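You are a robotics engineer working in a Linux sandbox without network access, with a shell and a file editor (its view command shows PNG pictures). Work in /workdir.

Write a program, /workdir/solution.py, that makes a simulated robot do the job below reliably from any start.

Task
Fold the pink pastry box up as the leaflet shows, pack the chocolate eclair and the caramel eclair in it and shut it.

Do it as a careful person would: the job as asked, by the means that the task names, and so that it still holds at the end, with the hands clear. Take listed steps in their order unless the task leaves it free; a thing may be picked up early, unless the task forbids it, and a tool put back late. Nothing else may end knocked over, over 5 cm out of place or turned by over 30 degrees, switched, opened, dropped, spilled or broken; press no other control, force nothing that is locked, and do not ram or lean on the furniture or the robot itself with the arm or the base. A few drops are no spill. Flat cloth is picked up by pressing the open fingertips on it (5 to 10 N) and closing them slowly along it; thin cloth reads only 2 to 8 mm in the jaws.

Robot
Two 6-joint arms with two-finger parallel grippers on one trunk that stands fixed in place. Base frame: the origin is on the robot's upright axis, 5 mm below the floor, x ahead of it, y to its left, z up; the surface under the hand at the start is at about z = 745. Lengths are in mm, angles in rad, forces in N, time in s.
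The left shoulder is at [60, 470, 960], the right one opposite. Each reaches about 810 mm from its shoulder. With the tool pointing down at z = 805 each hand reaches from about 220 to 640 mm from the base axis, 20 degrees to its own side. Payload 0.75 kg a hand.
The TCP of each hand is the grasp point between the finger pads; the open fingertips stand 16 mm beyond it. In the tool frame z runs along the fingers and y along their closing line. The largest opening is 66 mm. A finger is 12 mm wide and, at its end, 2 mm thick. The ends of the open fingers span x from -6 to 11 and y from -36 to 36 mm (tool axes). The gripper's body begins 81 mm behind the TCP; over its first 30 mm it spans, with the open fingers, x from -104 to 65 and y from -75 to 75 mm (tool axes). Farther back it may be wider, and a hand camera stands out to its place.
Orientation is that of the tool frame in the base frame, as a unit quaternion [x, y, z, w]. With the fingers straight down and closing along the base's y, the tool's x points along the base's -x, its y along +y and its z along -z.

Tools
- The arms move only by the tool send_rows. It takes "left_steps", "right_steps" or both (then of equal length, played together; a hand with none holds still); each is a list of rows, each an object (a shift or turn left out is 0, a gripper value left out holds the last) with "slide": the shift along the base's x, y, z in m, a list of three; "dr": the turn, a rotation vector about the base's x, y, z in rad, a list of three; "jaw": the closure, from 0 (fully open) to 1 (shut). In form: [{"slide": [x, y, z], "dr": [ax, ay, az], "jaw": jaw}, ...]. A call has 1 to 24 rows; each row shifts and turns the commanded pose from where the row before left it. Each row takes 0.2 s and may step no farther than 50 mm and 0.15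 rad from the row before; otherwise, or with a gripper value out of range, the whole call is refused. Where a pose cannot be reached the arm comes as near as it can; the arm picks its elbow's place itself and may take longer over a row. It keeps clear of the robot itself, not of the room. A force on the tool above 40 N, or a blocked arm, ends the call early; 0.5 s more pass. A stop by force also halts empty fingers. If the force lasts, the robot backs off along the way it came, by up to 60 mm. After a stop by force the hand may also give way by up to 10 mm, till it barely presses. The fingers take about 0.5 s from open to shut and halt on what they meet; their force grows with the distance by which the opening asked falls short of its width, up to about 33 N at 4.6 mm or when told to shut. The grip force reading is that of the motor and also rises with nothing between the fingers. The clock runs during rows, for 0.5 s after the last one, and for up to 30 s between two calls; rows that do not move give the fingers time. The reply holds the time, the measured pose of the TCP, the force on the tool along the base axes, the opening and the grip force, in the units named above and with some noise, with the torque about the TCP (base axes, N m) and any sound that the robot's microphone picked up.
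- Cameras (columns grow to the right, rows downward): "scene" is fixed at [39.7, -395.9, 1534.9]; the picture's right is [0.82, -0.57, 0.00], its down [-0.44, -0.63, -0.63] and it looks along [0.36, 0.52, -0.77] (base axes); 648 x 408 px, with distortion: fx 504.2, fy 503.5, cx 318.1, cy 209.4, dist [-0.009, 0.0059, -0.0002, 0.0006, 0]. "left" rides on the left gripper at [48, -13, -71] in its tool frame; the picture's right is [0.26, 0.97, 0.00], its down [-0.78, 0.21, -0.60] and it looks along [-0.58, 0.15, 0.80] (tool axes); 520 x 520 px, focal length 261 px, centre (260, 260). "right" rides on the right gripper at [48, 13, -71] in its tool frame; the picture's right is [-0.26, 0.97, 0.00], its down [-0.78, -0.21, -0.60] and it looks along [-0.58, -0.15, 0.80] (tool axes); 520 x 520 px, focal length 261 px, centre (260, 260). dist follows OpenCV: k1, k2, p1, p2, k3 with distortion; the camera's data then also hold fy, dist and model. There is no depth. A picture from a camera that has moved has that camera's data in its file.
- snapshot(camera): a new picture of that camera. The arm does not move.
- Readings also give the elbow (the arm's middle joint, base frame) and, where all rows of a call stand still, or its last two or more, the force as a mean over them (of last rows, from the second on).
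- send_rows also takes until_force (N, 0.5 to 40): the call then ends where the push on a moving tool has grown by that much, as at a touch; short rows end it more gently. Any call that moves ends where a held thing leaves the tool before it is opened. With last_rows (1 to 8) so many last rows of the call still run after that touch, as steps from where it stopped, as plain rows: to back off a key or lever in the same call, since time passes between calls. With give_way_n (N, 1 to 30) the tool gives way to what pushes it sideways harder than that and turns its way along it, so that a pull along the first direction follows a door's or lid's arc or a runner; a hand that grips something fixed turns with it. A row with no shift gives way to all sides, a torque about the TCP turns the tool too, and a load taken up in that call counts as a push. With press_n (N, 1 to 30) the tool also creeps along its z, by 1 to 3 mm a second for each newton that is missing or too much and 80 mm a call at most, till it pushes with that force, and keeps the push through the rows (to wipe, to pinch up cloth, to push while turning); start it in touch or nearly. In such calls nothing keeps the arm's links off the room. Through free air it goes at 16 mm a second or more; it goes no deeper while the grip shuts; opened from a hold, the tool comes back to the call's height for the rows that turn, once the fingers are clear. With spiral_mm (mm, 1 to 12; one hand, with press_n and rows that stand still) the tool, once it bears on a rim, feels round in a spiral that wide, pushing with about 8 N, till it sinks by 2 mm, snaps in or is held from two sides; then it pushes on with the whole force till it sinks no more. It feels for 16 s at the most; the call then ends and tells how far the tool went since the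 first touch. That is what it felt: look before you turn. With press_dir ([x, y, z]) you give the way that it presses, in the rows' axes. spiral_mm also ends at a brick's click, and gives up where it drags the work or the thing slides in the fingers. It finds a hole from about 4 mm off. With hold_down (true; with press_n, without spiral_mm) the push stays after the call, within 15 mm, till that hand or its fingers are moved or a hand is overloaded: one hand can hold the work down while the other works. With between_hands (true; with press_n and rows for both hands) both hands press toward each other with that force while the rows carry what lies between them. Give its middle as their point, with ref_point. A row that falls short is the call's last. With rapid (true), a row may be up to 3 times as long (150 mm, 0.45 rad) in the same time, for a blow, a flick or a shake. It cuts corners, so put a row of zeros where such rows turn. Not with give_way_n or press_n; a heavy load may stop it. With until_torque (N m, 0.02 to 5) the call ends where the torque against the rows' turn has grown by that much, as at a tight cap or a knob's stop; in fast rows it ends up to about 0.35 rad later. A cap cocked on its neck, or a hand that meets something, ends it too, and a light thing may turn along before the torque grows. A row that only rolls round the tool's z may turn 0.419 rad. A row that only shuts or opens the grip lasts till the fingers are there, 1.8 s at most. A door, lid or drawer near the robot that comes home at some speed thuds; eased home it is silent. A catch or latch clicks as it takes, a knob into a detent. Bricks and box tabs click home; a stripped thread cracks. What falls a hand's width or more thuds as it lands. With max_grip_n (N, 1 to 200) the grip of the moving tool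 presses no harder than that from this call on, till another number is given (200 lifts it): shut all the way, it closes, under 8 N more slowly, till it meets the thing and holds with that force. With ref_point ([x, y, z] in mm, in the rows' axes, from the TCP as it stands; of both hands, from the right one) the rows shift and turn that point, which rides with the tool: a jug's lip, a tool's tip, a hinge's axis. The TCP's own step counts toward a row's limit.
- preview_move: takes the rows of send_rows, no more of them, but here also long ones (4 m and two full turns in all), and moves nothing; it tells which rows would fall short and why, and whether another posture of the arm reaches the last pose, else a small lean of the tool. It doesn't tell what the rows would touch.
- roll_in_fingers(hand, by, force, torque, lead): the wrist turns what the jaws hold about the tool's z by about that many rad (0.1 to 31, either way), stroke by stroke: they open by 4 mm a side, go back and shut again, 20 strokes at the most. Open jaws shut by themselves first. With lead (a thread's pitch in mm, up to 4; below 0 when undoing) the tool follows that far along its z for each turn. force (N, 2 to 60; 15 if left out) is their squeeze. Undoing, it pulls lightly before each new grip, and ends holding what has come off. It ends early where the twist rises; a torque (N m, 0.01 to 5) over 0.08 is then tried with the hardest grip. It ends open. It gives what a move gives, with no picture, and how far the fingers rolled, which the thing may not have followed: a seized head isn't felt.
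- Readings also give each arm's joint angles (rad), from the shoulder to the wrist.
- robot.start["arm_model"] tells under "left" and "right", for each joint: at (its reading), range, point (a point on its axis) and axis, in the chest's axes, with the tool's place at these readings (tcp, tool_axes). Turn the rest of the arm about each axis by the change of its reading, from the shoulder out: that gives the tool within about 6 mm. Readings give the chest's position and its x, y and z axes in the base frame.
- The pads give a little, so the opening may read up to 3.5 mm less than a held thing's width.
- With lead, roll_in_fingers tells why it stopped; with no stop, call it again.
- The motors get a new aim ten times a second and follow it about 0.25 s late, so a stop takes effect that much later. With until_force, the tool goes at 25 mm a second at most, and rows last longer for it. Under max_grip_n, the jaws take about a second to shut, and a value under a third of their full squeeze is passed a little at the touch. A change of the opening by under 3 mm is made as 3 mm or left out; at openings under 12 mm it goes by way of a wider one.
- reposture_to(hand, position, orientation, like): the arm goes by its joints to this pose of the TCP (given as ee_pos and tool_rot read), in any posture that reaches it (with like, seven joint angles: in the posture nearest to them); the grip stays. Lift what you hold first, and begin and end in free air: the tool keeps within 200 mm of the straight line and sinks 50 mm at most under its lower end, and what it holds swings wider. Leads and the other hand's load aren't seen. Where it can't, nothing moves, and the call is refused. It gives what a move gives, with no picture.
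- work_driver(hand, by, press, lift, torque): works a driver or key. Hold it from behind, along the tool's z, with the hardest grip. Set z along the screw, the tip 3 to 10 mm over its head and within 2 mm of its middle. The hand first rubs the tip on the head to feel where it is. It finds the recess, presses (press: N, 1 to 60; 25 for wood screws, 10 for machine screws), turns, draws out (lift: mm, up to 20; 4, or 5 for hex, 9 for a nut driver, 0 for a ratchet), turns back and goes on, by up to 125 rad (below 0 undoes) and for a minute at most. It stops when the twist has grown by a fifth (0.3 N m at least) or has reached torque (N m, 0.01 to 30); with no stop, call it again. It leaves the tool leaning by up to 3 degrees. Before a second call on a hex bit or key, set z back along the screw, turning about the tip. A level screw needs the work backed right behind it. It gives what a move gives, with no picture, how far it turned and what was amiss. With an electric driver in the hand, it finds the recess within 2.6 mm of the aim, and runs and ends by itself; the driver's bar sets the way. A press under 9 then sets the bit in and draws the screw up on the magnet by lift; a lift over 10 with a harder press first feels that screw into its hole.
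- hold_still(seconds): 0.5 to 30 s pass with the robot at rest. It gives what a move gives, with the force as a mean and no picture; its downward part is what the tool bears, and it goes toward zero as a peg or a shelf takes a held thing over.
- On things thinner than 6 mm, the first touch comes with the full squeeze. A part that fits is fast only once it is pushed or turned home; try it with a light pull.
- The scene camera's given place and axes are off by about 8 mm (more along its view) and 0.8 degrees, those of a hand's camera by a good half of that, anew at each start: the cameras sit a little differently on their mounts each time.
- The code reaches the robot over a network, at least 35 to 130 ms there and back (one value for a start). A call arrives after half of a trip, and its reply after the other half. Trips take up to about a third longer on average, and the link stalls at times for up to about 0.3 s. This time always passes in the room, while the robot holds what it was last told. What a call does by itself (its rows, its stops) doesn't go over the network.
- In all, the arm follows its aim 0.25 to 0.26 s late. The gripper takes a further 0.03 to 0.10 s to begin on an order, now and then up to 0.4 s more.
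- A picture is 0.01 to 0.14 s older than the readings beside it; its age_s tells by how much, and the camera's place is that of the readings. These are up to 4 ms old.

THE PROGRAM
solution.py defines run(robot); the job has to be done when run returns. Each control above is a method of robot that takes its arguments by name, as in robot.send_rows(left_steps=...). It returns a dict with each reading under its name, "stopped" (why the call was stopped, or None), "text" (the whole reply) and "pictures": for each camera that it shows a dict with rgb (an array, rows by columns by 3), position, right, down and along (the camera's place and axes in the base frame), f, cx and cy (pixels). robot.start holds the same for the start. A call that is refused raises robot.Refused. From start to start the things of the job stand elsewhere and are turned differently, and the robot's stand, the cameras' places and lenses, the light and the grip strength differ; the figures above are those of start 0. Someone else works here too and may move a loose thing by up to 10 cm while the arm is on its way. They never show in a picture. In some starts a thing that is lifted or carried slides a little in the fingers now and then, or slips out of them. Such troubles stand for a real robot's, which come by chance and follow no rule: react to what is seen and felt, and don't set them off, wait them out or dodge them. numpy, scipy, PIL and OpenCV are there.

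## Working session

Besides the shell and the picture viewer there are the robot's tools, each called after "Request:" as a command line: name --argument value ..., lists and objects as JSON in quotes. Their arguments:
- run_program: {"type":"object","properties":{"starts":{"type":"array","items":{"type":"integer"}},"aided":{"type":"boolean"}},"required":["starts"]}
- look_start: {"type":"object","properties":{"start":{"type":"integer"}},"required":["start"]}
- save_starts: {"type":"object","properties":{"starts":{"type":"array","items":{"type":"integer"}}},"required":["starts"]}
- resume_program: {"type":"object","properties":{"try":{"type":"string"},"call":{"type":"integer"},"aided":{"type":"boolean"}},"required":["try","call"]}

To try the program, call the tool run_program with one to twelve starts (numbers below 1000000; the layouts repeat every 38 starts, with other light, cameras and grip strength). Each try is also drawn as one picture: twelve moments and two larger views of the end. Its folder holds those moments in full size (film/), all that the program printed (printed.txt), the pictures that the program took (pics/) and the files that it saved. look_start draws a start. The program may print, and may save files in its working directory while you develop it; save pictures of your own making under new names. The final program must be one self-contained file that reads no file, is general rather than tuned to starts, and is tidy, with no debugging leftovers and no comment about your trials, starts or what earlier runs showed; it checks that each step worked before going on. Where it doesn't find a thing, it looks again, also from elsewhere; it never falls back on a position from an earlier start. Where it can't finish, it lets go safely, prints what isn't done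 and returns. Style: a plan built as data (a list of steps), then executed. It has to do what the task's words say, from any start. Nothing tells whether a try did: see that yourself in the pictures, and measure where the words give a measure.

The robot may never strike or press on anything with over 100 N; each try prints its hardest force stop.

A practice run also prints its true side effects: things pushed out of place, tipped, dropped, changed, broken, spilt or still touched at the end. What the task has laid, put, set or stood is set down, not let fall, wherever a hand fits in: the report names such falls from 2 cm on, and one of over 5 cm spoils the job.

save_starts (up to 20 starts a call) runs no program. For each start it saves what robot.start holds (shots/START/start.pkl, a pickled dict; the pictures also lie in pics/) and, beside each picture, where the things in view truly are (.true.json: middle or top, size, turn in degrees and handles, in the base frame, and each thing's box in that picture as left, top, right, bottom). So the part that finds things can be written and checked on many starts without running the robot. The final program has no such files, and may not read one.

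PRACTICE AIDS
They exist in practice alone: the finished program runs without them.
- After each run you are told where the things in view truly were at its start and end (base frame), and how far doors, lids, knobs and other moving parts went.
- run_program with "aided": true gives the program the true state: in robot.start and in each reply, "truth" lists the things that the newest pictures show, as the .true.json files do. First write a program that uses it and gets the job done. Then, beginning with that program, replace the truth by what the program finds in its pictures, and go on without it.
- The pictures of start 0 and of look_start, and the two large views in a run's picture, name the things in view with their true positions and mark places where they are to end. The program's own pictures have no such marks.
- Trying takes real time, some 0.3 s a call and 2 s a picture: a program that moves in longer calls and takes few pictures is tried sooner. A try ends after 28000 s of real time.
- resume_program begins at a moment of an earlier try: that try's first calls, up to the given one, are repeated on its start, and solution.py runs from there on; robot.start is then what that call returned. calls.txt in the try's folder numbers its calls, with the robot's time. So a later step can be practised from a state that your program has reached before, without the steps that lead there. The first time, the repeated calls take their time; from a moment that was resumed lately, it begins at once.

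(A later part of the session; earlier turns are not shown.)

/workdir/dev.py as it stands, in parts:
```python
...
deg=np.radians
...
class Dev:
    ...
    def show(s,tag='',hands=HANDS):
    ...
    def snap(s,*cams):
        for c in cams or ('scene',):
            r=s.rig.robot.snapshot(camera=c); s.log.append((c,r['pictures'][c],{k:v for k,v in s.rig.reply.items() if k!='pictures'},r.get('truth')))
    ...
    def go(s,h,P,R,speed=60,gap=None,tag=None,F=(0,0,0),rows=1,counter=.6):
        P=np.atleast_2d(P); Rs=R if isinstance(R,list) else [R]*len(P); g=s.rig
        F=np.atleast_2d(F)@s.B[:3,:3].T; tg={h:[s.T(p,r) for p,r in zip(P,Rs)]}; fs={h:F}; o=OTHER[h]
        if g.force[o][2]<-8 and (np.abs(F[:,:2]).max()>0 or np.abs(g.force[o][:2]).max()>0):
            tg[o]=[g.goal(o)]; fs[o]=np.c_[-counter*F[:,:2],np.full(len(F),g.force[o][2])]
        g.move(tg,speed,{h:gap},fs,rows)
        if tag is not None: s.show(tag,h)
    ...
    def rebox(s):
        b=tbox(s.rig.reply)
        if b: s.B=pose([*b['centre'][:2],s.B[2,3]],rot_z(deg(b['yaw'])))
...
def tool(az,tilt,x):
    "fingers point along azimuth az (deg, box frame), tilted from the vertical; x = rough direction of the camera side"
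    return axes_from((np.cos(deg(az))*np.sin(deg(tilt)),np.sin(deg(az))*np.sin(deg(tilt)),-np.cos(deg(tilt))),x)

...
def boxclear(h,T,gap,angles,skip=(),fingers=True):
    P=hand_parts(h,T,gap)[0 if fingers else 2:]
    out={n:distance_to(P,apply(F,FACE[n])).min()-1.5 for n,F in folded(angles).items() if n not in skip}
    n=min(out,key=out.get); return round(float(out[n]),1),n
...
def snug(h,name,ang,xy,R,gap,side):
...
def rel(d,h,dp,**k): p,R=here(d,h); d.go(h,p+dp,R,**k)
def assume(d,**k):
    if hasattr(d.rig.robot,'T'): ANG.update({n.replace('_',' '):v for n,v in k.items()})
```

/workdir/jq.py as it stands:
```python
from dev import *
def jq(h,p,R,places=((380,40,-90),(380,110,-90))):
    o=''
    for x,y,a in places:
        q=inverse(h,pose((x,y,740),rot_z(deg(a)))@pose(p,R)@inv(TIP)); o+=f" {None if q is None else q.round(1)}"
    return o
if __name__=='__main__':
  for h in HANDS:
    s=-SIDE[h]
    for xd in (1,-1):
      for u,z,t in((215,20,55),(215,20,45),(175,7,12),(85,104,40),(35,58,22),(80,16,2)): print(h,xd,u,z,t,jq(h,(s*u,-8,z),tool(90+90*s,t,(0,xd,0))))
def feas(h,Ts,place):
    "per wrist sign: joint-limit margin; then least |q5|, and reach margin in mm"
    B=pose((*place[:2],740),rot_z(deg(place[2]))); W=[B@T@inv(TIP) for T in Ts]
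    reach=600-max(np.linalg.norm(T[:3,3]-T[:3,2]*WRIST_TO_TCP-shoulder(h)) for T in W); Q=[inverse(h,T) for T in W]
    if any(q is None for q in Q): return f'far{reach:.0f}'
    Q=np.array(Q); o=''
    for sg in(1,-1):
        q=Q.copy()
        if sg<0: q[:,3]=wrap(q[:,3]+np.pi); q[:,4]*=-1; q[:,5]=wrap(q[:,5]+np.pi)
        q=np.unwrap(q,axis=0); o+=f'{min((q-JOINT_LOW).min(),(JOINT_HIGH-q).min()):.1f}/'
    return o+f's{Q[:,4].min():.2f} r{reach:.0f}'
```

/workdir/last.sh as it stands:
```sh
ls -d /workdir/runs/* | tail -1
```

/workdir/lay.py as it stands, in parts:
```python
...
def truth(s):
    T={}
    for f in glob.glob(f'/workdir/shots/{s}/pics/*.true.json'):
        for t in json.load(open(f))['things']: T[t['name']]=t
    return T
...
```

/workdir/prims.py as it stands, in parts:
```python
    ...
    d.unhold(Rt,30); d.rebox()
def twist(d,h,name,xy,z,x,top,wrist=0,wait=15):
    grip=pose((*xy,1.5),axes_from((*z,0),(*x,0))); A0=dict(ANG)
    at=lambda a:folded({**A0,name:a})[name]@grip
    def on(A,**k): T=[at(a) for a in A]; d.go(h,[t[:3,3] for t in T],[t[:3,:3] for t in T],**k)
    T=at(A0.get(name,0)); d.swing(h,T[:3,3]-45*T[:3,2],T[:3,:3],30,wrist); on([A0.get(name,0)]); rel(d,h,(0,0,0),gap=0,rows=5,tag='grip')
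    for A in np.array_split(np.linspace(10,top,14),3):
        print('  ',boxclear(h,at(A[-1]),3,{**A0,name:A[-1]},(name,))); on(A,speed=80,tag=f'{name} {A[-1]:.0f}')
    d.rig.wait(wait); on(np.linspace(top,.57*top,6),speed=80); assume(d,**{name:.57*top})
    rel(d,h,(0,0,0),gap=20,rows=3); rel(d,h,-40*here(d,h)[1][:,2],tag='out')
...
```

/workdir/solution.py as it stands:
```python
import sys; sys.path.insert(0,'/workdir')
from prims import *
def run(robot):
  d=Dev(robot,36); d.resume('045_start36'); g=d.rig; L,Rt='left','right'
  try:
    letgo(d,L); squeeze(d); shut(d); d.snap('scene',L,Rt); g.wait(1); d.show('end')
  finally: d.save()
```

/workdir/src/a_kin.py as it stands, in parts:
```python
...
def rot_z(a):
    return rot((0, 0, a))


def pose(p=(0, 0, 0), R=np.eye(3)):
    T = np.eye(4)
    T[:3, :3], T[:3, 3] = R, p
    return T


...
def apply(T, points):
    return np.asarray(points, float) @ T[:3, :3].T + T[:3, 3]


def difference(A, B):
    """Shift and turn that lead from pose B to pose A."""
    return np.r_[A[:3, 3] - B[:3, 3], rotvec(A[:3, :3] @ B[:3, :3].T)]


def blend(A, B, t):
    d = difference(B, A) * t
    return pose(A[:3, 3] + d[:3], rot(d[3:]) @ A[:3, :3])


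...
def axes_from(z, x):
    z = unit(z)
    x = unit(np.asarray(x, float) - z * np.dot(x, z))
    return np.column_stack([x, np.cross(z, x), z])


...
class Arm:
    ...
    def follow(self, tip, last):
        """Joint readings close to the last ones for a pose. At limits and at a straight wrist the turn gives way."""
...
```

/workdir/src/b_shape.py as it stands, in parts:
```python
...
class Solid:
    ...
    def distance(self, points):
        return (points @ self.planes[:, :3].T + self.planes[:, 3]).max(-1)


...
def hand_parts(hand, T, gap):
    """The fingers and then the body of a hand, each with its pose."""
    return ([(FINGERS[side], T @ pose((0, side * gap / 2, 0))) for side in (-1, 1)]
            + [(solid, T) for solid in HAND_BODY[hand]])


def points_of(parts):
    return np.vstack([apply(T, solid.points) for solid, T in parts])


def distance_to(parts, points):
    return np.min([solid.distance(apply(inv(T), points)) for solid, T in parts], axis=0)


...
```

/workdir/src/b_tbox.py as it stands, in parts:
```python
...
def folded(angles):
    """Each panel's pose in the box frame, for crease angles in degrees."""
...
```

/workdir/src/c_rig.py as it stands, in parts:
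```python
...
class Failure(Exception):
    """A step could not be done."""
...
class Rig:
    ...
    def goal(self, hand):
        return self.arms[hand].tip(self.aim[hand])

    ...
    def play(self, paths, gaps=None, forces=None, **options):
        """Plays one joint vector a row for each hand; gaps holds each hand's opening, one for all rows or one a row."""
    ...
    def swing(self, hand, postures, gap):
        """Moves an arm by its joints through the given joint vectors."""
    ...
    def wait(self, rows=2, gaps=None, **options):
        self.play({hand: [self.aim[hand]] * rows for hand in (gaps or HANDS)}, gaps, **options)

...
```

```bash
cd /workdir; cat $(./last.sh)/out.txt
```

```text
let go t=448 l[-13.7 -51.5 76.1] e[0.3 -0.9 -0.9] F[6 3 -4] g24 box[-1 0 2] -89/0 B=90 F=90 flap=61 lbe=89 li=84 lid=-20 lo=90 lt=95 lw=79 rfe=89 rt=91 rw=79
near t=466 l[-87.5 57.8 120.6] e[0.5 0.3 0.8] F[-4 -5 2] g39 r[89.7 55.7 119.2] e[1.7 -1.8 -0.6] F[3 -5 1] g39 ri=88
w110 t=468 l[-61.5 56.5 120 ] e[2.5 -2 0.6] F[-6 -5 2] g36 r[63.7 56.4 120 ] e[-0.3 -2.1 0.6] F[4 -4 1] g36 box[-11 0 2] -88/0 lw=128 rw=93
w140 t=470 l[-46.2 62.2 119.3] e[2.4 -0.9 1.5] F[-4 -3 3] g27 r[47.5 60.1 117.9] e[-1.1 -3 0.1] F[4 -5 2] g27 box[-21 -1 2] -90/0 lw=148 rw=109
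w170 t=471 l[-42.9 73.5 115.5] e[-2.6 2.9 0.5] F[-8 -4 2] g9 r[43.9 69.2 113.7] e[3.6 -1.4 -1.3] F[7 -7 3] g11 box[-35 -14 13] -92/10 flap=47 lid=-17 lw=172 rw=118
held t=474 l[-43 74.1 114.8] e[-2.8 3.5 -0.2] F[-8 -4 2] g8 r[43.4 69.5 113.9] e[3.1 -1.1 -1.1] F[5 -5 4] g2 box[-37 -11 12] -94/10 flap=42 lid=-13 rw=170
eased t=476 l[-75.1 57.9 118.8] e[0.9 0.1 -0.9] F[5 5 -3] g37 r[76.5 56.6 118.9] e[0.5 -1.1 -0.8] F[-4 5 -4] g37 box[-63 0 2] -96/0 flap=49 lid=-18 lw=119 rw=97
out t=478 l[-104.2 55.2 120.3] e[0.8 0 -0.3] F[4 6 -2] g44 r[106 54.4 119.9] e[1 -0.8 -0.7] F[-2 5 -4] g42 box[-68 -1 2] -95/0 lw=100
t=478 l[-104.6 55.3 120.4] e[0.4 0.2 -0.2] F[5 6 -3] g44 r[106.3 54 120.1] e[1.3 -1.2 -0.5] F[-3 5 -4] g42 ro=90
f70 t=486 r[2.3 81.1 174.8] e[2.3 -0.3 -4.8] F[-7 7 -1] g45 box[-4 -11 2] -87/0 flap=61
f100 t=487 r[0.7 69.2 160.6] e[0.7 -1 -1 ] F[-1 3 7] g45 box[2 -32 2] -83/0 flap=66 lid=-15
l15 t=490 r[-0.3 23.9 159.4] e[-0.3 10.9 25.1] F[-1 5 12] g38 box[3 -62 2] -79/0 flap=62 lid=-7
l25 t=492 r[-1.8 17.5 160.6] e[-1.8 17.5 36.9] F[2 7 21] g37 box[2 -64 2] -78/0 lid=-5
end t=493 l[-138.8 -19.2 135.9] e[1.2 0.8 0.9] F[1 4 -4] g66 r[-1.9 17.7 160.7] e[-1.9 17.7 37 ] F[2 8 19] g37
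```

```bash
cd /workdir
cat > o4.py <<'E'
from jq import *
A={'back':90,'lid':-10,'front':90,**{f'{h} {n}':90 for h in HANDS for n in('front ear','back ear','outer','top','inner')}}
h='right'
for t in(18,35,50,65):
  for cam in(1,-1):
    a=deg(t); grip=pose((105,174,1.5),axes_from((-np.sin(a),-np.cos(a),0),(cam,0,0)))
    Ts=[folded({**A,'right wing':w})['right wing']@grip for w in np.linspace(0,125,11)]
    print(t,cam,boxclear(h,Ts[-1],3,{**A,'right wing':125},('right wing',)),*[feas(h,Ts,p) for p in((350,0,-90),(350,50,-90),(330,80,-90),(340,80,-110),(340,80,-130))],sep=' | ')
for t in(50,65):
  for cam in(1,-1):
    a=deg(t); grip=pose((35,242,1.5),axes_from((-np.cos(a),-np.sin(a),0),(0,cam,0)))
    for h in HANDS:
      if h=='left': g=pose((-35,242,1.5),axes_from((np.cos(a),-np.sin(a),0),(0,cam,0)))
      else: g=grip
      Ts=[folded({**A,'flap':w})['flap']@g for w in np.linspace(0,105,11)]
      print('flap',h,t,cam,boxclear(h,Ts[-1],3,{**A,'flap':105,'left wing':98,'right wing':98},('flap',)),*[feas(h,Ts,p) for p in((350,0,-90),(350,50,-90),(330,80,-90),(340,80,-110))],sep=' | ')
E
python3 o4.py
```

```text
18 | 1 | (2.6, 'flap') | 0.4/-1.7/s0.96 r37 | 0.1/-1.7/s1.03 r-4 | far-20 | far-16 | far-9
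18 | -1 | (5.2, 'flap') | -1.7/-0.3/s0.94 r37 | -1.7/-0.3/s1.02 r-4 | far-20 | far-18 | far-13
35 | 1 | (9.4, 'flap') | 0.4/-1.8/s0.50 r39 | 0.1/-1.7/s0.56 r-5 | far-24 | far-39 | far-49
35 | -1 | (9.4, 'flap') | -1.8/-0.6/s0.48 r39 | -1.7/-0.5/s0.54 r-5 | far-24 | far-41 | far-52
50 | 1 | (18.1, 'lid') | 0.4/-1.9/s0.08 r40 | far-6 | far-27 | far-57 | far-79
50 | -1 | (18.1, 'lid') | -1.9/-1.1/s0.07 r40 | far-6 | far-28 | far-59 | far-82
65 | 1 | (17.9, 'lid') | -2.3/0.2/s0.39 r39 | far-8 | far-31 | far-72 | far-104
65 | -1 | (17.7, 'lid') | -2.3/-1.3/s0.42 r39 | far-9 | far-32 | far-74 | far-106
flap | left | 50 | 1 | (-3.4, 'left wing') | -0.5/-1.8/s0.09 r92 | -0.4/-1.8/s0.15 r119 | -0.4/-1.8/s0.20 r150 | 0.3/-1.6/s0.50 r75
flap | right | 50 | 1 | (-3.4, 'right wing') | -0.5/-1.8/s0.09 r92 | -1.5/-2.8/s0.08 r61 | -1.4/-2.7/s0.15 r56 | -1.1/-2.2/s0.39 r111
flap | left | 50 | -1 | (-2.2, 'left wing') | -1.9/0.5/s0.08 r87 | -1.8/0.4/s0.14 r115 | -1.8/0.3/s0.18 r146 | -1.6/0.4/s0.48 r72
flap | right | 50 | -1 | (-2.2, 'right wing') | -1.9/0.5/s0.08 r87 | 0.4/-2.7/s0.09 r57 | 0.5/-2.7/s0.16 r51 | 0.4/-2.2/s0.41 r105
flap | left | 65 | 1 | (4.2, 'left wing') | -1.3/-2.4/s0.37 r51 | -1.4/-2.5/s0.29 r81 | -1.5/-2.5/s0.27 r113 | -0.2/-1.7/s0.15 r51
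flap | right | 65 | 1 | (4.2, 'right wing') | -1.3/-2.4/s0.37 r51 | -1.2/-2.4/s0.46 r19 | -1.1/-2.3/s0.53 r11 | -0.9/-1.9/s0.83 r58
flap | left | 65 | -1 | (4.6, 'left wing') | 0.5/-2.4/s0.39 r46 | 0.6/-2.5/s0.30 r76 | 0.6/-2.5/s0.29 r108 | -1.7/0.3/s0.15 r48
flap | right | 65 | -1 | (4.6, 'right wing') | 0.5/-2.4/s0.39 r46 | 0.4/-2.4/s0.47 r14 | 0.3/-2.3/s0.54 r6 | 0.3/-1.9/s0.85 r52
```

```bash
cd /workdir; cat lay.py | head -40; python3 - <<'E'
from lay import truth
for s in range(38):
    T=truth(s); f=lambda n:(f"({T[n]['centre'][0]:.0f},{T[n]['centre'][1]:.0f},{T[n]['yaw']:.0f})" if n in T else '-')
    print(s,'box',f('pink pastry box'),'tray',f('white eclair tray'),'leaf',f('leaflet'),[n for n in T if 'pastry box' not in n and 'eclair' not in n and n!='leaflet'])
E
```

```text
import json,glob
from dev import *
def truth(s):
    T={}
    for f in glob.glob(f'/workdir/shots/{s}/pics/*.true.json'):
        for t in json.load(open(f))['things']: T[t['name']]=t
    return T
if __name__=='__main__':
    for k,t in truth(3).items():
        if 'pastry box ' not in k: print(t)
    tiles=[]
    for s in range(40):
        im=np.full((190,250,3),255,np.uint8); tiles.append(im)
        if s>37: continue
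        T=truth(s); px=lambda P:np.c_[125-np.atleast_2d(P)[:,1]*.21,200-np.atleast_2d(P)[:,0]*.21].round().astype(np.int32)
        b=T['pink pastry box']; B=pose(b['centre'],rot_z(deg(b['yaw'])))
        for n,p in PANELS.items(): cv2.fillPoly(im,[px(apply(B,np.c_[p.outline,np.zeros(len(p.outline))]))],(150,120,230) if n=='floor' else (200,190,250))
        for k,t in T.items():
            if 'pastry box' in k or 'goal' in k: continue
            w,h=np.array(t['size'][:2])/2; cv2.polylines(im,[px(apply(pose(t['centre'],rot_z(deg(t['yaw']))),[(-w,-h,0),(w,-h,0),(w,h,0),(-w,h,0)]))],True,(0,0,0))
        for y in(470,-470): cv2.circle(im,tuple(px([60,y])[0].tolist()),4,(255,0,0),-1)
        cv2.drawMarker(im,tuple(px([385,50])[0].tolist()),(0,160,0),0,8); cv2.putText(im,str(s),(3,15),0,.5,(0,0,200),1); cv2.rectangle(im,(0,0),(249,189),(180,180,180))
    cv2.imwrite('v/a.png',np.vstack([np.hstack(tiles[i:i+5]) for i in range(0,40,5)]))
0 box (343,103,-110) tray (442,-190,-158) leaf - []
1 box (324,128,-29) tray (467,-97,-111) leaf (593,432,-52) []
2 box (500,240,51) tray - leaf - []
3 box (273,233,-72) tray - leaf - []
4 box (327,-14,-89) tray (460,-262,127) leaf - []
5 box (339,80,-56) tray (424,-352,32) leaf - []
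6 box (287,50,-61) tray (341,-334,-136) leaf - []
7 box (315,-3,-94) tray (454,-311,83) leaf - []
8 box (335,127,-89) tray - leaf - []
9 box (315,76,-109) tray - leaf - []
10 box (372,142,-129) tray (390,-238,6) leaf - []
11 box (326,161,-91) tray - leaf - []
12 box (396,128,-127) tray (474,-207,158) leaf - []
13 box (406,127,-123) tray (346,-214,87) leaf - []
14 box (385,98,-72) tray (375,-212,171) leaf - []
15 box (333,149,-66) tray - leaf - []
16 box (322,110,-81) tray - leaf - []
17 box (386,147,-75) tray (447,-293,-4) leaf - []
18 box (311,150,-66) tray (397,-332,-178) leaf - []
19 box (333,295,-111) tray - leaf - ['small cake', 'cake pillar']
20 box (319,-28,-115) tray - leaf - []
21 box (307,106,-53) tray (337,-273,82) leaf - []
22 box (357,88,-91) tray - leaf - []
23 box (376,117,-76) tray - leaf - []
24 box (352,126,-55) tray - leaf - []
25 box (376,84,-96) tray - leaf - []
26 box (370,99,-88) tray (315,-427,35) leaf - []
27 box (317,15,-102) tray - leaf - []
28 box (372,339,-54) tray - leaf - ['small cake']
29 box (372,211,-90) tray (471,-173,-139) leaf - []
30 box (323,277,-81) tray (366,-93,-4) leaf - []
31 box (391,268,-59) tray (427,-105,-166) leaf - []
32 box (348,245,-118) tray (279,-178,132) leaf - []
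33 box (293,175,-102) tray (457,-146,131) leaf (647,289,-76) []
34 box (359,124,-133) tray - leaf - []
35 box (339,129,-101) tray - leaf - ['small cake', 'cake pillar']
36 box (356,6,-98) tray - leaf - []
37 box (422,174,-86) tray - leaf - ['cake pillar', 'small cake', 'pillar block']
```

```bash
cd /workdir; python3 lay.py >/dev/null; python3 - <<'E'
from lay import *
for s in range(38):
    T=truth(s); E=[T[n]['centre'][:2]+[T[n]['yaw']] for n in T if n.endswith('eclair') and 'goal' not in n]
    print(s,np.round(np.mean(E,0)[:2]).astype(int) if E else None,[int(e[2]) for e in E],end='; ')
E
```

```text
0 [ 442 -190] [-70, -66]; 1 [467 -97] [-23, -19]; 2 [ 556 -127] [46, 50]; 3 [510 -46] [-160, -156]; 4 [ 460 -262] [-145, -141]; 5 [ 424 -352] [120, 124]; 6 [ 341 -334] [-48, -44]; 7 [ 454 -311] [171, 175]; 8 [ 374 -262] [164, 168]; 9 [ 550 -211] [28, 32]; 10 [ 390 -238] [94, 98]; 11 [ 436 -165] [16, 20]; 12 [ 474 -207] [-114, -110]; 13 [ 346 -215] [175, 179]; 14 [ 376 -212] [-101, -97]; 15 [ 586 -108] [6, 10]; 16 [ 506 -140] [134, 138]; 17 [ 446 -292] [84, 88]; 18 [ 397 -332] [-90, -86]; 19 [469   0] [-41, -37]; 20 [ 255 -324] [-172, -168]; 21 [ 337 -274] [170, 174]; 22 [ 266 -278] [112, 116]; 23 [ 540 -296] [61, 65]; 24 [ 488 -175] [112, 116]; 25 [ 500 -230] [-114, -110]; 26 [ 315 -428] [123, 127]; 27 [ 246 -352] [-166, -162]; 28 [458 -60] [-6, -2]; 29 [ 472 -173] [-51, -47]; 30 [366 -94] [84, 88]; 31 [ 428 -105] [-78, -74]; 32 [ 280 -178] [-140, -136]; 33 [ 457 -146] [-141, -137]; 34 [ 520 -194] [-95, -91]; 35 [ 486 -150] [-164, -160]; 36 [ 470 -304] [168, 172]; 37 [565 -64] [154, 158]; 
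```

View /workdir/v/a.png

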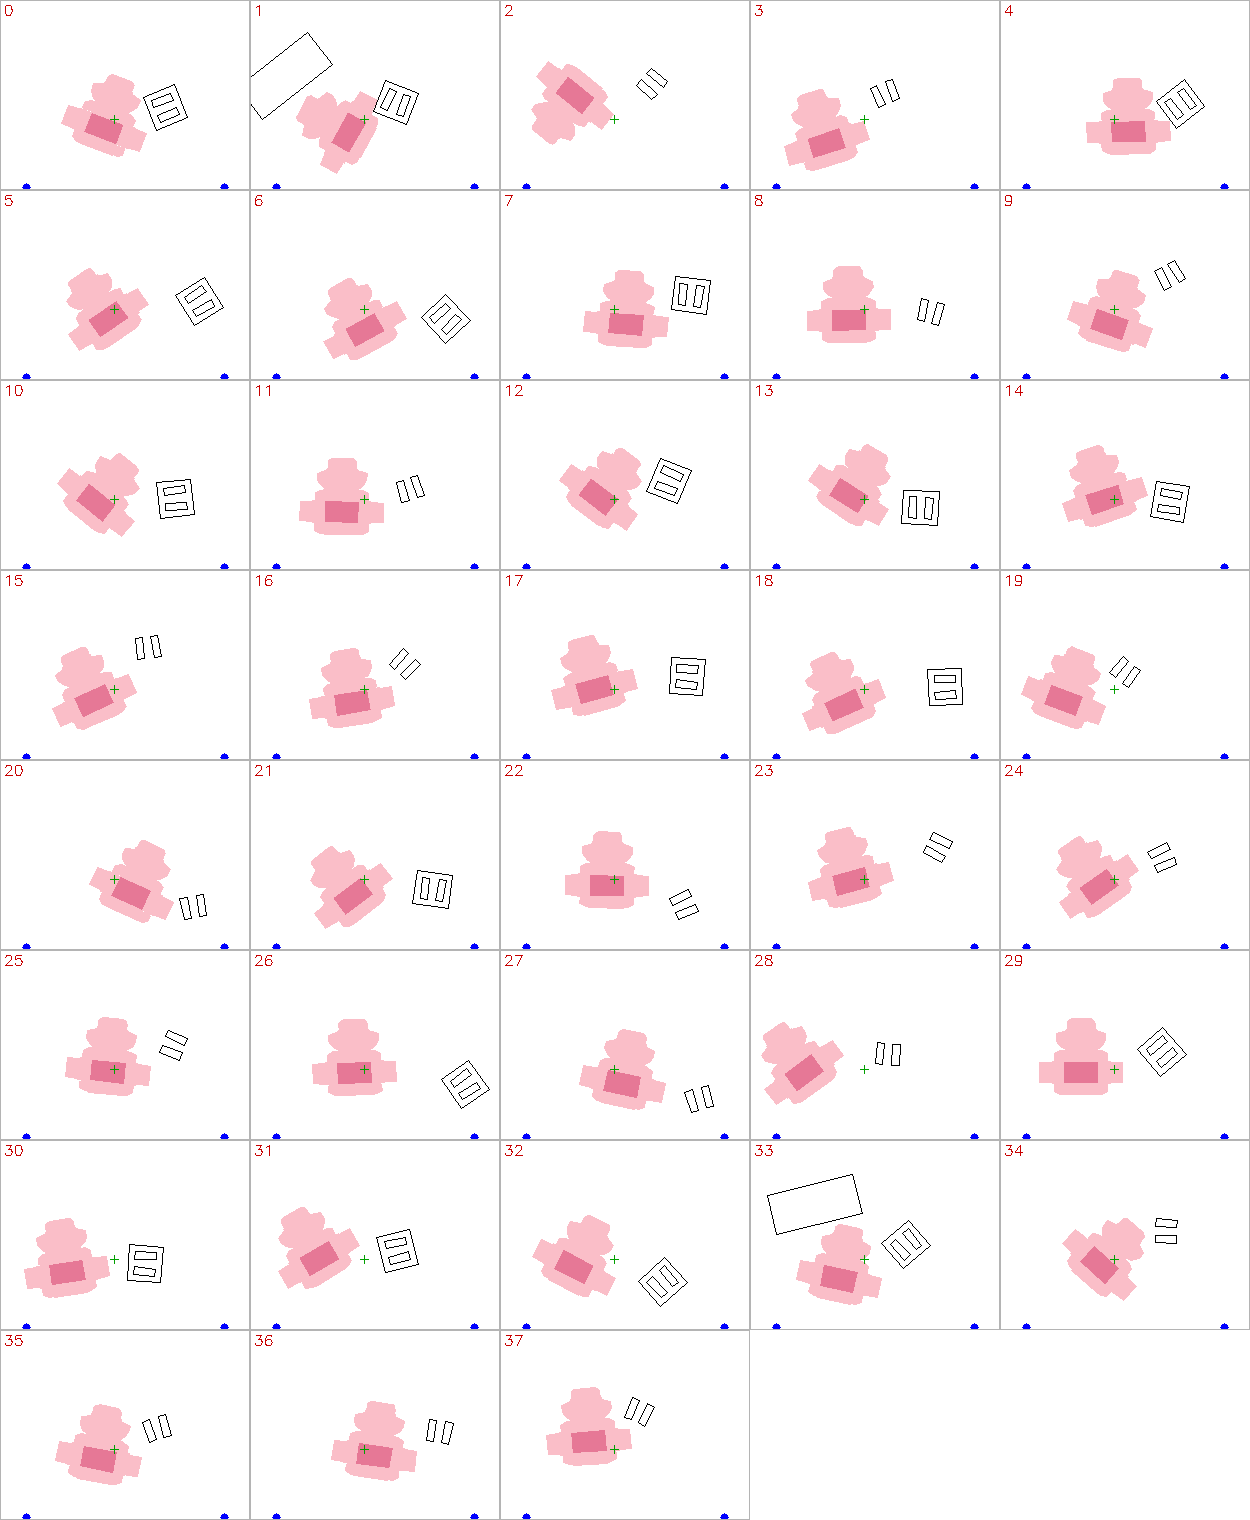

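```bash
cd /workdir; python3 - <<'E'
s=open('prims.py').read()
s=s[:s.index('def twist(')]
s+='''
def trace(d,tracks,speed=60,tag=None,rows=1):
    "tracks: hand -> [(pose in box frame, gap, force)]"
    g=d.rig; K={h:[(g.goal(h),getattr(g,'opening',{}).get(h,g.gap(h)),g.force[h])]+[(d.B@k[0],k[1],d.B[:3,:3]@vec(*(k[2] if len(k)>2 else (0,0,0)))) for k in ks] for h,ks in tracks.items()}
    turn=min(.12,.04+speed/1000)
    dur=np.max([[max(np.linalg.norm(difference(b[0],a[0])[:3])/.2/speed,np.linalg.norm(difference(b[0],a[0])[3:])/turn,abs(b[1]-a[1])/10,np.linalg.norm(b[2]-a[2])/5,1e-3) for a,b in zip(ks,ks[1:])] for ks in K.values()],0)
    marks=np.r_[0,np.cumsum(dur)]; n=max(rows,int(np.ceil(marks[-1]))); at=np.interp(np.linspace(0,marks[-1],n+1)[1:],marks,range(len(marks)))
    paths,gaps,F={},{},{}
    for h,ks in K.items():
        q=g.aim[h]; paths[h]=[]
        for a in at:
            i=min(int(a),len(ks)-2); q,m=g.arms[h].follow(blend(ks[i][0],ks[i+1][0],a-i),q); paths[h].append(q)
            if np.linalg.norm(m[:3])>2 or np.linalg.norm(m[3:])>.3: raise Failure(f'{h} reach {q} {m}')
        gaps[h]=np.interp(at,range(len(ks)),[k[1] for k in ks]); F[h]=np.column_stack([np.interp(at,range(len(ks)),[k[2][j] for k in ks]) for j in range(3)])
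    g.play(paths,gaps,F)
    if tag: d.show(tag,list(tracks))
LID=-10
def lidgrip(h,x,n=3,rear=0,lid=LID):
    s=-SIDE[h]; a=deg(68); return folded({'back':90,'lid':lid})['lid']@pose((s*x,163,(n+rear)/2),axes_from((-s*np.sin(a),-np.cos(a),0),(0,1,0)))
def to(d,h,T,gap,wrist=0): d.swing(h,T[:3,3],T[:3,:3],gap,wrist)
def holdlid(d,h):
    l=ANG['lid']; to(d,h,lidgrip(h,135,lid=l),36); trace(d,{h:[(lidgrip(h,50,lid=l),36),(lidgrip(h,50,lid=l),0),(lidgrip(h,50),0,(0,0,-2))]},tag='lid held'); assume(d,lid=LID)
def carry(d,h,x,y,yaw):
    T=inv(d.B)@d.rig.goal(h); trace(d,{h:[(T,0)]}); d.B=pose((x,y,d.B[2,3]),rot_z(deg(yaw))); trace(d,{h:[(T,0),(T,0,(0,0,-2))]},tag='carried'); d.rebox()
def twist(d,h,name,xy,z,x,top,wrist=0,wait=15):
    grip=pose((*xy,1.5),axes_from((*z,0),(*x,0))); A0=dict(ANG); a0=A0.get(name,0)
    at=lambda a:folded({**A0,name:a})[name]@grip
    to(d,h,at(a0)@pose((0,0,-45)),30,wrist); trace(d,{h:[(at(a0),30),(at(a0),0)]},tag='grip')
    trace(d,{h:[(at(a),0) for a in np.linspace(10,top,12)]},80,name); d.rig.wait(wait); r=.56*top
    trace(d,{h:[(at(a),0) for a in np.linspace(top,r,6)]+[(at(r),20)]},80); assume(d,**{name:r}); trace(d,{h:[(at(r)@pose((0,0,-40)),20)]},tag='out')
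def squeeze(d,h):
    u=35; l=ANG['lid']; key=lambda x,n,f=0:(lidgrip(h,x,n,-2,l),n+2,(SIDE[h]*f,0,0))
    arc=lambda w,f=3:key(73.5+u*np.cos(deg(w))+1.5*np.sin(deg(w)),1.5+u*np.sin(deg(w))-1.5*np.cos(deg(w)),f)
    to(d,h,lidgrip(h,115,38,-10,l),48); trace(d,{h:[key(95,36)]}); trace(d,{h:[arc(w) for w in(70,85,100,115)]},40,'w115')
    trace(d,{h:[arc(130),arc(145,2),arc(160,0),(lidgrip(h,41,lid=l),0)]},40,'shut'); d.rig.wait(10); assume(d,**{h+' wing':172})
def unsqueeze(d,h):
    u=35; l=ANG['lid']; key=lambda x,n:(lidgrip(h,x,n,-3,l),n+3)
    trace(d,{h:[key(43,15),key(50,30),key(65,42),key(105,45)]},50,'released'); assume(d,**{h+' wing':99})
def straddle(h,lid,f,u,R,x=0):
    ang={**ANG,'lid':lid,'flap':f}; sd=-np.sign(R[1,1]); F=folded(ang)['lid']; card=apply(F,PANELS['lid'].points)
    p0=snug(h,'flap',ang,(x,206.1+u),R,0,sd)[0]
    for G in np.arange(66,5,-1.):
        p=p0-R[:,1]*sd*G/2; P=[x for x,s in zip(hand_parts(h,pose(p,R),G),(-1,1)) if s!=sd]
        if min(distance_to(P,card).min()-1.5,PANELS['lid'].solid.distance(apply(inv(F),points_of(P))).min())<0: break
    return pose(p,R),G
def flaps(d):
    g=d.rig; L,Rt='left','right'; a=deg(25)
    holdlid(d,Rt); carry(d,Rt,352,0,-90)
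    twist(d,L,'left wing',(-105,174),(np.sin(a),-np.cos(a)),(-1,0),128,1); d.rebox(); squeeze(d,L)
    trace(d,{Rt:[(inv(d.B)@g.goal(Rt),30),(lidgrip(Rt,135),30)]},tag='R off'); d.rebox()
    twist(d,Rt,'right wing',(105,174),(-np.sin(a),-np.cos(a)),(1,0),128,1); d.rebox(); squeeze(d,Rt); unsqueeze(d,Rt); d.rebox()
    twist(d,Rt,'flap',(25,242),(-np.cos(1.1),-np.sin(1.1)),(0,-1),110,1); d.rebox()
def shut(d):
    g=d.rig; L,h='left','right'
    Rr=lambda a:rot((deg(a),0,0))@tool(180,35,(-1,0,1))
    def way(W,tag,F=(0,0,-4)): trace(d,{h:[(*straddle(h,*w,Rr(np.interp(w[0],[20,70],[0,20]))),F) for w in W]},40,tag)
    l=ANG['lid']; P=[pose(snug(h,'flap',{**ANG,'flap':f},(0,246),Rr(0),45,-np.sign(Rr(0)[1,1]))[0],Rr(0)) for f in(30,55,70,85,100)]
    to(d,h,P[0],45); trace(d,{h:[(T,45,(0,0,-f)) for T,f in zip(P[1:],(0,3,4,4))]},40,'f100'); way([(l,112,38)],'f112')
    unsqueeze(d,L); d.go(L,(-140,-20,135),tool(10,62,(0,0,1)),gap=66)
    way([(0,112,37),(8,112,36),(15,112,35)],'l15')
    for a in(25,35,45,55,62,68):
        way([(a-4,112,np.interp(a,[15,60],[35,28])),(a,112,np.interp(a,[15,60],[35,28]))],f'l{a}')
        if a in(45,68): d.snap(L,'scene')
        if np.linalg.norm(difference(g.tip(h),g.goal(h))[:3])>10: return
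    rel(d,h,(0,-3,25),tag='up'); assume(d,lid=70,flap=100)
    R=Rr(0); d.go(h,(0,-35,115),R,gap=0,rows=4)
    for z in(85,70,60): d.go(h,(0,-35,z),R,30,F=(0,0,-4),tag=f'z{z}')
    rel(d,h,(0,0,0),F=(0,0,-12),rows=5,tag='press'); g.wait(15); rel(d,h,(0,0,0),rows=2); rel(d,h,(0,0,50),tag='up'); g.wait(20); d.show('later')
'''
open('prims.py','w').write(s)
E
sed -i 's/letgo(d,L); squeeze(d); shut(d);/flaps(d); shut(d);/; s/045_start36/043_start36/' solution.py; python3 fake.py 36 336 2>&1 | tail -8
```

```text
  CLEAR hands/stand/table [ 51. -10.  37.] before flap t=426 r[25 35
  CLEAR hands/stand/table [ 51. -10.  37.] before   CLEAR hands/stan
  CLEAR hands/stand/table [54.  4. 37.] before out t=433 r[43.2 1
last: end t=473 l[-140 -20 135.1] e[-0 -0 0.1] F[0 1 0] g66 r[0.3 -34.7 110 ] e[0.3 0.3 -0 ] F[-0 0 0] g0
```

```bash
cd /workdir; sed -i 's/unsqueeze(d,Rt); d.rebox()/unsqueeze(d,Rt); carry(d,L,378,0,-90)/' prims.py; python3 fake.py 36 336 2>&1 | tail -8
```

```text
last: end t=475 l[-140 -20 135.1] e[-0 -0 0.1] F[0 1 0] g66 r[0.3 -34.7 110 ] e[0.3 0.3 0 ] F[-0 0 0] g0
```

Request:
resume_program --try "043_start36" --call 207 --aided true

```text
start 36: the program ran to its end; ended at 466 s after 54 calls; force stops 0; side effects: pastry box lid is still touched; pastry box flap is still touched; picture: runs/050_start36/film.png
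truly, at the start (base frame, mm): pink pastry box middle [356.0, 6.0, 735.0], turned -98.0 degrees; chocolate eclair middle [464.0, -342.0, 750.0], turned 168.0 degrees; pink pastry box inside top [360.0, 6.0, 736.0], turned -98.0 degrees; caramel eclair middle [477.0, -267.0, 750.0], turned 172.0 degrees; pink pastry box front wall middle [278.0, 16.0, 735.0], turned to 0.0 degrees (shut 90.0, open 0.0); pink pastry box back wall middle [435.0, -4.0, 735.0], turned to -0.0 degrees (shut 90.0, open 0.0); pink pastry box left outer wall middle [371.0, 116.0, 735.0], turned to -0.0 degrees (shut 90.0, open 0.0); pink pastry box left front ear middle [293.0, 118.0, 735.0], turned to -0.0 degrees (shut 90.0, open 0.0); pink pastry box left back ear middle [447.0, 97.0, 735.0], turned to 0.0 degrees (shut 90.0, open 0.0); pink pastry box right outer wall middle [341.0, -104.0, 735.0], turned to -0.0 degrees (shut 90.0, open 0.0); pink pastry box left wall top middle [375.0, 147.0, 735.0], turned to -0.0 degrees (shut 90.0, open 0.0); pink pastry box right front ear middle [266.0, -85.0, 735.0], turned to -0.0 degrees (shut 90.0, open 0.0); pink pastry box right back ear middle [420.0, -106.0, 735.0], turned to 0.0 degrees (shut 90.0, open 0.0); pink pastry box right wall top middle [337.0, -135.0, 735.0], turned to -0.0 degrees (shut 90.0, open 0.0); pink pastry box left inner wall middle [379.0, 176.0, 735.0], turned to -0.0 degrees (shut 90.0, open 0.0); pink pastry box lid middle [511.0, -15.0, 735.0], turned to -0.0 degrees (shut 90.0, open 0.0)
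truly, at the end (base frame, mm): pink pastry box middle [377.0, -2.0, 735.0], turned -89.0 degrees; chocolate eclair middle [464.0, -342.0, 750.0], turned 168.0 degrees; caramel eclair middle [477.0, -267.0, 750.0], turned 172.0 degrees; pink pastry box tuck flap middle [364.0, -2.0, 858.0], turned to 112.0 degrees (shut 90.0, open 0.0); pink pastry box lid middle [403.0, -1.0, 833.0], turned to 28.0 degrees (shut 90.0, open 0.0); pink pastry box right lid wing middle [387.0, -80.0, 825.0], turned to 71.1 degrees (shut 90.0, open 0.0); pink pastry box left lid wing middle [385.0, 66.0, 824.0], turned to 103.4 degrees (shut 90.0, open 0.0); pink pastry box right wall top middle [378.0, -82.0, 789.0], turned to 95.4 degrees (shut 90.0, open 0.0); pink pastry box left wall top middle [376.0, 79.0, 789.0], turned to 94.8 degrees (shut 90.0, open 0.0); pink pastry box front wall middle [325.0, -2.0, 762.0], turned to 89.5 degrees (shut 90.0, open 0.0); pink pastry box back wall middle [428.0, -1.0, 762.0], turned to 91.3 degrees (shut 90.0, open 0.0); pink pastry box right inner wall middle [378.0, -78.0, 762.0], turned to 83.9 degrees (shut 90.0, open 0.0); pink pastry box right outer wall middle [378.0, -85.0, 762.0], turned to 89.5 degrees (shut 90.0, open 0.0); pink pastry box right front ear middle [349.0, -82.0, 761.0], turned to 89.4 degrees (shut 90.0, open 0.0); pink pastry box left outer wall middle [376.0, 82.0, 762.0], turned to 89.5 degrees (shut 90.0, open 0.0); pink pastry box left inner wall middle [376.0, 75.0, 762.0], turned to 84.5 degrees (shut 90.0, open 0.0)
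truly, parts that move: pink pastry box front wall turns from 90 (shut) to 0 (open) degrees: 0 at the start, 0 to 89.5 on the way, 89.5 at the end; pink pastry box back wall turns from 90 (shut) to 0 (open) degrees: -0 at the start, -0 to 91.3 on the way, 91.3 at the end; pink pastry box left outer wall turns from 90 (shut) to 0 (open) degrees: -0 at the start, -0 to 89.5 on the way, 89.5 at the end; pink pastry box left front ear turns from 90 (shut) to 0 (open) degrees: -0 at the start, -0 to -0 on the way, -0 at the end; pink pastry box left back ear turns from 90 (shut) to 0 (open) degrees: 0 at the start, 0 to 0 on the way, 0 at the end; pink pastry box right outer wall turns from 90 (shut) to 0 (open) degrees: -0 at the start, -0 to 89.5 on the way, 89.5 at the end; pink pastry box left wall top turns from 90 (shut) to 0 (open) degrees: -0 at the start, -0 to 95 on the way, 94.8 at the end; pink pastry box right front ear turns from 90 (shut) to 0 (open) degrees: -0 at the start, -0 to 89.4 on the way, 89.4 at the end
```

```bash
cd /workdir; cat $(./last.sh)/out.txt
```

```text
lid held t=342 r[51.3 60.3 112.1] e[1.3 -1 -0.1] F[-5 7 -3] g2 box[1 -1 2] -86/0 B=90 F=89 li=84 lid=-11 lo=90 lt=95 lw=3 ri=91 ro=90 rt=89
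carried t=344 r[49.8 61.5 112.3] e[-0.2 0.2 0.2] F[-5 5 -2] g2 box[0 0 2] -90/0
grip t=354 l[-105.6 60.2 120.2] e[-0.7 -1.2 -3 ] F[-1 2 2] g2
left wing t=358 l[-50 36 127.1] e[1.6 -1.4 -0.5] F[-8 -6 -2] g2 lw=126
out t=366 l[-86.7 23.2 167.6] e[0.9 0.5 0.6] F[-0 1 -3] g20 lw=72
w115 t=376 l[-58 46 116] e[2.1 -2 1.3] F[-4 -5 2] g35 box[1 0 2] -90/0 lw=117
shut t=378 l[-41.9 62 112.9] e[-0.9 -0.2 0.9] F[-6 -7 4] g6 box[4 2 2] -90/0 lw=172
R off t=383 r[134.6 60.2 111.3] e[-0.4 -1.1 -0.9] F[-3 5 -5] g30
grip t=393 r[105.8 63.1 120.9] e[0.8 -0.7 -1.8] F[1 2 3] g2
right wing t=397 r[53 38.6 126.9] e[1.4 -0.3 -1 ] F[9 -5 -1] g2 box[1 -1 2] -89/0 rw=127
out t=405 r[87.5 25 167.6] e[-0.2 -0.3 -0.1] F[-1 1 -4] g20 rw=72
w115 t=415 r[68.5 54.5 111.9] e[8.4 5 -2.9] F[13 -4 3] g36 box[-3 7 2] -87/0 rw=96
shut t=417 r[60.7 78.6 105.8] e[19.7 14.9 -5.9] F[24 -7 5] g0 box[-12 12 2] -88/1 lid=-13 rw=74
released t=422 r[104.7 44.2 114.8] e[-0.3 -1.4 -1.2] F[-3 5 -5] g46 box[-1 -2 2] -90/0 rw=72
carried t=424 l[-44.4 59.2 112.2] e[1.6 -1.8 0.3] F[-2 -6 4] g6 box[2 -2 2] -90/0
grip t=434 r[26.4 79.6 187.5] e[1.4 0.5 -1.5] F[-3 7 8] g2
flap t=438 r[24.9 35.7 150.4] e[-0.1 -0.3 1.4] F[2 -1 4] g2 flap=109
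out t=446 r[43.9 16.7 198.3] e[0.8 -0.5 -2.1] F[-5 4 -3] g20 flap=61
f100 t=456 r[3.5 55.8 156.3] e[3.5 1.8 -3.4] F[-0 3 4] g45 flap=106
f112 t=457 r[2.9 55.3 150.3] e[2.9 2.7 -1.3] F[-1 4 6] g40 flap=115
released t=459 l[-103.5 44.6 116.7] e[1.5 -0.3 0.8] F[3 5 -4] g48 flap=119 lw=126
l15 t=463 r[2.3 13 133.2] e[2.3 0.4 -0.8] F[-5 5 2] g37 flap=112 lid=16 lw=104
l25 t=464 r[2.2 2.8 126.3] e[2.2 1.3 1.8] F[-4 6 3] g37 lid=25
l35 t=465 r[2 -1.9 122.6] e[2 6.9 8.8] F[-3 7 6] g37 lid=28 ri=84 rt=95
end t=466 l[-139.2 -19.9 135.9] e[0.8 0.1 0.9] F[1 5 -4] g66 r[1.9 -2 122.6] e[1.9 6.8 8.8] F[-3 7 6] g37 rfe=89
```

```bash
cd /workdir; python3 - <<'E'
s=open('prims.py').read()
s=s.replace("key=lambda x,n,f=0:(lidgrip(h,x,n,-2,l),n+2,(SIDE[h]*f,0,0))","rear=lambda x:np.interp(x,[45,60],[2,13]); key=lambda x,n,f=0:(lidgrip(h,x,n,-rear(x),l),n+rear(x),(SIDE[h]*f,0,0))")
s=s.replace("u=35; l=ANG['lid']; rear","u=33; l=ANG['lid']; rear")
open('prims.py','w').write(s)
E
python3 fake.py 36 336 2>&1 | tail -8
```

```text
last: end t=475 l[-140 -20 135.1] e[-0 -0 0.1] F[0 1 0] g66 r[0.3 -34.7 110 ] e[0.3 0.3 0 ] F[-0 0 0] g0
```

Request:
resume_program --try "043_start36" --call 207 --aided true

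```text
start 36: the program ran to its end; ended at 486 s after 72 calls; force stops 0; side effects: none; picture: runs/051_start36/film.png
truly, at the start (base frame, mm): pink pastry box middle [356.0, 6.0, 735.0], turned -98.0 degrees; chocolate eclair middle [464.0, -342.0, 750.0], turned 168.0 degrees; pink pastry box inside top [360.0, 6.0, 736.0], turned -98.0 degrees; caramel eclair middle [477.0, -267.0, 750.0], turned 172.0 degrees; pink pastry box front wall middle [278.0, 16.0, 735.0], turned to 0.0 degrees (shut 90.0, open 0.0); pink pastry box back wall middle [435.0, -4.0, 735.0], turned to -0.0 degrees (shut 90.0, open 0.0); pink pastry box left outer wall middle [371.0, 116.0, 735.0], turned to -0.0 degrees (shut 90.0, open 0.0); pink pastry box left front ear middle [293.0, 118.0, 735.0], turned to -0.0 degrees (shut 90.0, open 0.0); pink pastry box left back ear middle [447.0, 97.0, 735.0], turned to 0.0 degrees (shut 90.0, open 0.0); pink pastry box right outer wall middle [341.0, -104.0, 735.0], turned to -0.0 degrees (shut 90.0, open 0.0); pink pastry box left wall top middle [375.0, 147.0, 735.0], turned to -0.0 degrees (shut 90.0, open 0.0); pink pastry box right front ear middle [266.0, -85.0, 735.0], turned to -0.0 degrees (shut 90.0, open 0.0); pink pastry box right back ear middle [420.0, -106.0, 735.0], turned to 0.0 degrees (shut 90.0, open 0.0); pink pastry box right wall top middle [337.0, -135.0, 735.0], turned to -0.0 degrees (shut 90.0, open 0.0); pink pastry box left inner wall middle [379.0, 176.0, 735.0], turned to -0.0 degrees (shut 90.0, open 0.0); pink pastry box lid middle [511.0, -15.0, 735.0], turned to -0.0 degrees (shut 90.0, open 0.0)
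truly, at the end (base frame, mm): pink pastry box middle [425.0, -2.0, 735.0], turned -86.0 degrees; chocolate eclair middle [464.0, -342.0, 750.0], turned 168.0 degrees; caramel eclair middle [477.0, -267.0, 750.0], turned 172.0 degrees; pink pastry box tuck flap middle [387.0, -5.0, 855.0], turned to 68.9 degrees (shut 90.0, open 0.0); pink pastry box front wall middle [374.0, -6.0, 762.0], turned to 89.6 degrees (shut 90.0, open 0.0); pink pastry box lid middle [442.0, -1.0, 827.0], turned to 40.6 degrees (shut 90.0, open 0.0); pink pastry box left lid wing middle [423.0, 65.0, 814.0], turned to 103.2 degrees (shut 90.0, open 0.0); pink pastry box left wall top middle [420.0, 78.0, 789.0], turned to 94.8 degrees (shut 90.0, open 0.0); pink pastry box right inner wall middle [430.0, -79.0, 763.0], turned to 90.6 degrees (shut 90.0, open 0.0); pink pastry box left outer wall middle [420.0, 81.0, 762.0], turned to 89.5 degrees (shut 90.0, open 0.0); pink pastry box left inner wall middle [420.0, 74.0, 762.0], turned to 84.5 degrees (shut 90.0, open 0.0); pink pastry box back wall middle [476.0, 1.0, 762.0], turned to 91.2 degrees (shut 90.0, open 0.0); white eclair tray middle [471.0, -304.0, 737.0], turned 80.0 degrees; leaflet middle [776.0, 85.0, 866.0], turned -102.0 degrees
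truly, parts that move: pink pastry box front wall turns from 90 (shut) to 0 (open) degrees: 0 at the start, 0 to 89.6 on the way, 89.6 at the end; pink pastry box back wall turns from 90 (shut) to 0 (open) degrees: -0 at the start, -0 to 91.4 on the way, 91.2 at the end; pink pastry box left outer wall turns from 90 (shut) to 0 (open) degrees: -0 at the start, -0 to 89.5 on the way, 89.5 at the end; pink pastry box left front ear turns from 90 (shut) to 0 (open) degrees: -0 at the start, -0 to -0 on the way, -0 at the end; pink pastry box left back ear turns from 90 (shut) to 0 (open) degrees: 0 at the start, 0 to 0 on the way, 0 at the end; pink pastry box right outer wall turns from 90 (shut) to 0 (open) degrees: -0 at the start, -0 to 89.5 on the way, 89.5 at the end; pink pastry box left wall top turns from 90 (shut) to 0 (open) degrees: -0 at the start, -0 to 95 on the way, 94.8 at the end; pink pastry box right front ear turns from 90 (shut) to 0 (open) degrees: -0 at the start, -0 to -0 on the way, -0 at the end
```

```bash
cd /workdir; tail -n +11 $(./last.sh)/out.txt
```

```text
out t=404 r[87.6 24.8 166.3] e[-0.1 -0.6 -1.4] F[0 -0 -4] g20 rw=72
w115 t=413 r[59.4 51.7 112.6] e[-1.5 -4.3 -0.8] F[4 -5 2] g45 rw=116
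shut t=415 r[43.8 64.2 111 ] e[2.8 0.4 -0.6] F[9 -7 6] g6 box[-3 2 2] -88/1 rw=172
released t=420 r[104.1 43.5 114.7] e[-0.9 -1.4 -1.3] F[-3 5 -4] g48 box[-1 2 2] -88/0 lid=-13 rw=97
carried t=422 l[-47 59.9 112.2] e[1.9 -1.1 0.2] F[-2 -7 5] g5 box[2 -2 2] -90/0
grip t=431 r[25.5 79.7 186.7] e[0.5 -1.1 -2 ] F[5 -6 1] g2
flap t=435 r[24.2 36.1 150.9] e[-0.8 -1.2 1.8] F[-0 1 5] g2 flap=108
out t=443 r[43.3 17.8 198.1] e[0.2 -1.2 -2.6] F[-4 5 -2] g20 flap=61
f100 t=452 r[2.7 55.3 156.8] e[2.7 0.8 -3 ] F[-1 3 6] g45 flap=105
f112 t=453 r[2.5 54.8 151 ] e[2.5 1.8 -0.7] F[-0 3 7] g40 flap=114
released t=456 l[-103.7 44.2 116.2] e[1.3 -0.5 0.3] F[3 6 -4] g48 flap=118 lw=124
l15 t=460 r[1.1 12.6 133.3] e[1.1 -0.4 -1 ] F[-5 5 2] g36 flap=112 lid=17 lw=104
l25 t=460 r[0.8 1.3 125.5] e[0.8 -0.4 0.9] F[-3 5 2] g36 lid=26
l35 t=462 r[0.4 -9.9 115.6] e[0.4 -1.1 1.8] F[-4 4 3] g37 flap=109 lid=36
l45 t=462 r[-0.3 -18 103 ] e[-0.3 -1.7 1.4] F[-3 3 3] g40 flap=106 lid=46
l55 t=464 r[-0.2 -24.1 87.7] e[-0.2 -3.1 -1.4] F[-0 -1 8] g40 box[0 4 2] -90/0 flap=100 lid=61
l62 t=465 r[1.4 -26.7 74.8] e[1.4 -4 -4.9] F[-0 0 3] g44 box[0 7 2] -89/0 flap=87 lid=71
l68 t=466 r[1.4 -26.4 66.4] e[1.4 -3.8 -4.8] F[-0 1 4] g47 box[0 9 2] -90/0 flap=81 lid=77
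up t=468 r[1.4 -27 94.8] e[1.4 -1.4 -1.4] F[-3 2 -3] g47 box[2 13 2] -89/0 flap=76 lid=58
z85 t=471 r[1.7 -38.4 78.8] e[1.7 -3.4 -6.2] F[-2 0 2] g0 box[2 34 2] -88/0 lid=55
z70 t=472 r[2.8 -38.6 63.8] e[2.8 -3.6 -6.2] F[-1 1 3] g0 box[2 36 2] -88/0 lid=61
z60 t=473 r[2.8 -38.6 54.4] e[2.8 -3.6 -5.6] F[-1 1 4] g0 flap=78 lid=65
press t=474 r[7.4 -42.1 41.1] e[7.4 -7.1 -18.9] F[-0 0 3] g0 box[2 43 2] -87/0
up t=481 r[0.2 -36.7 108.4] e[0.2 -1.7 -1.6] F[1 0 -4] g0 box[0 49 2] -86/0 flap=69 lid=41
later t=485 l[-139.8 -19.9 135.4] e[0.2 0.1 0.4] F[2 4 -4] g66 r[0.3 -36.9 108.3] e[0.3 -1.9 -1.7] F[-0 -0 -4] g0
end t=486 l[-139.8 -19.9 135.4] e[0.2 0.1 0.4] F[2 4 -4] g66 r[0.3 -36.9 108.3] e[0.3 -1.9 -1.7] F[1 -1 -4] g0
```

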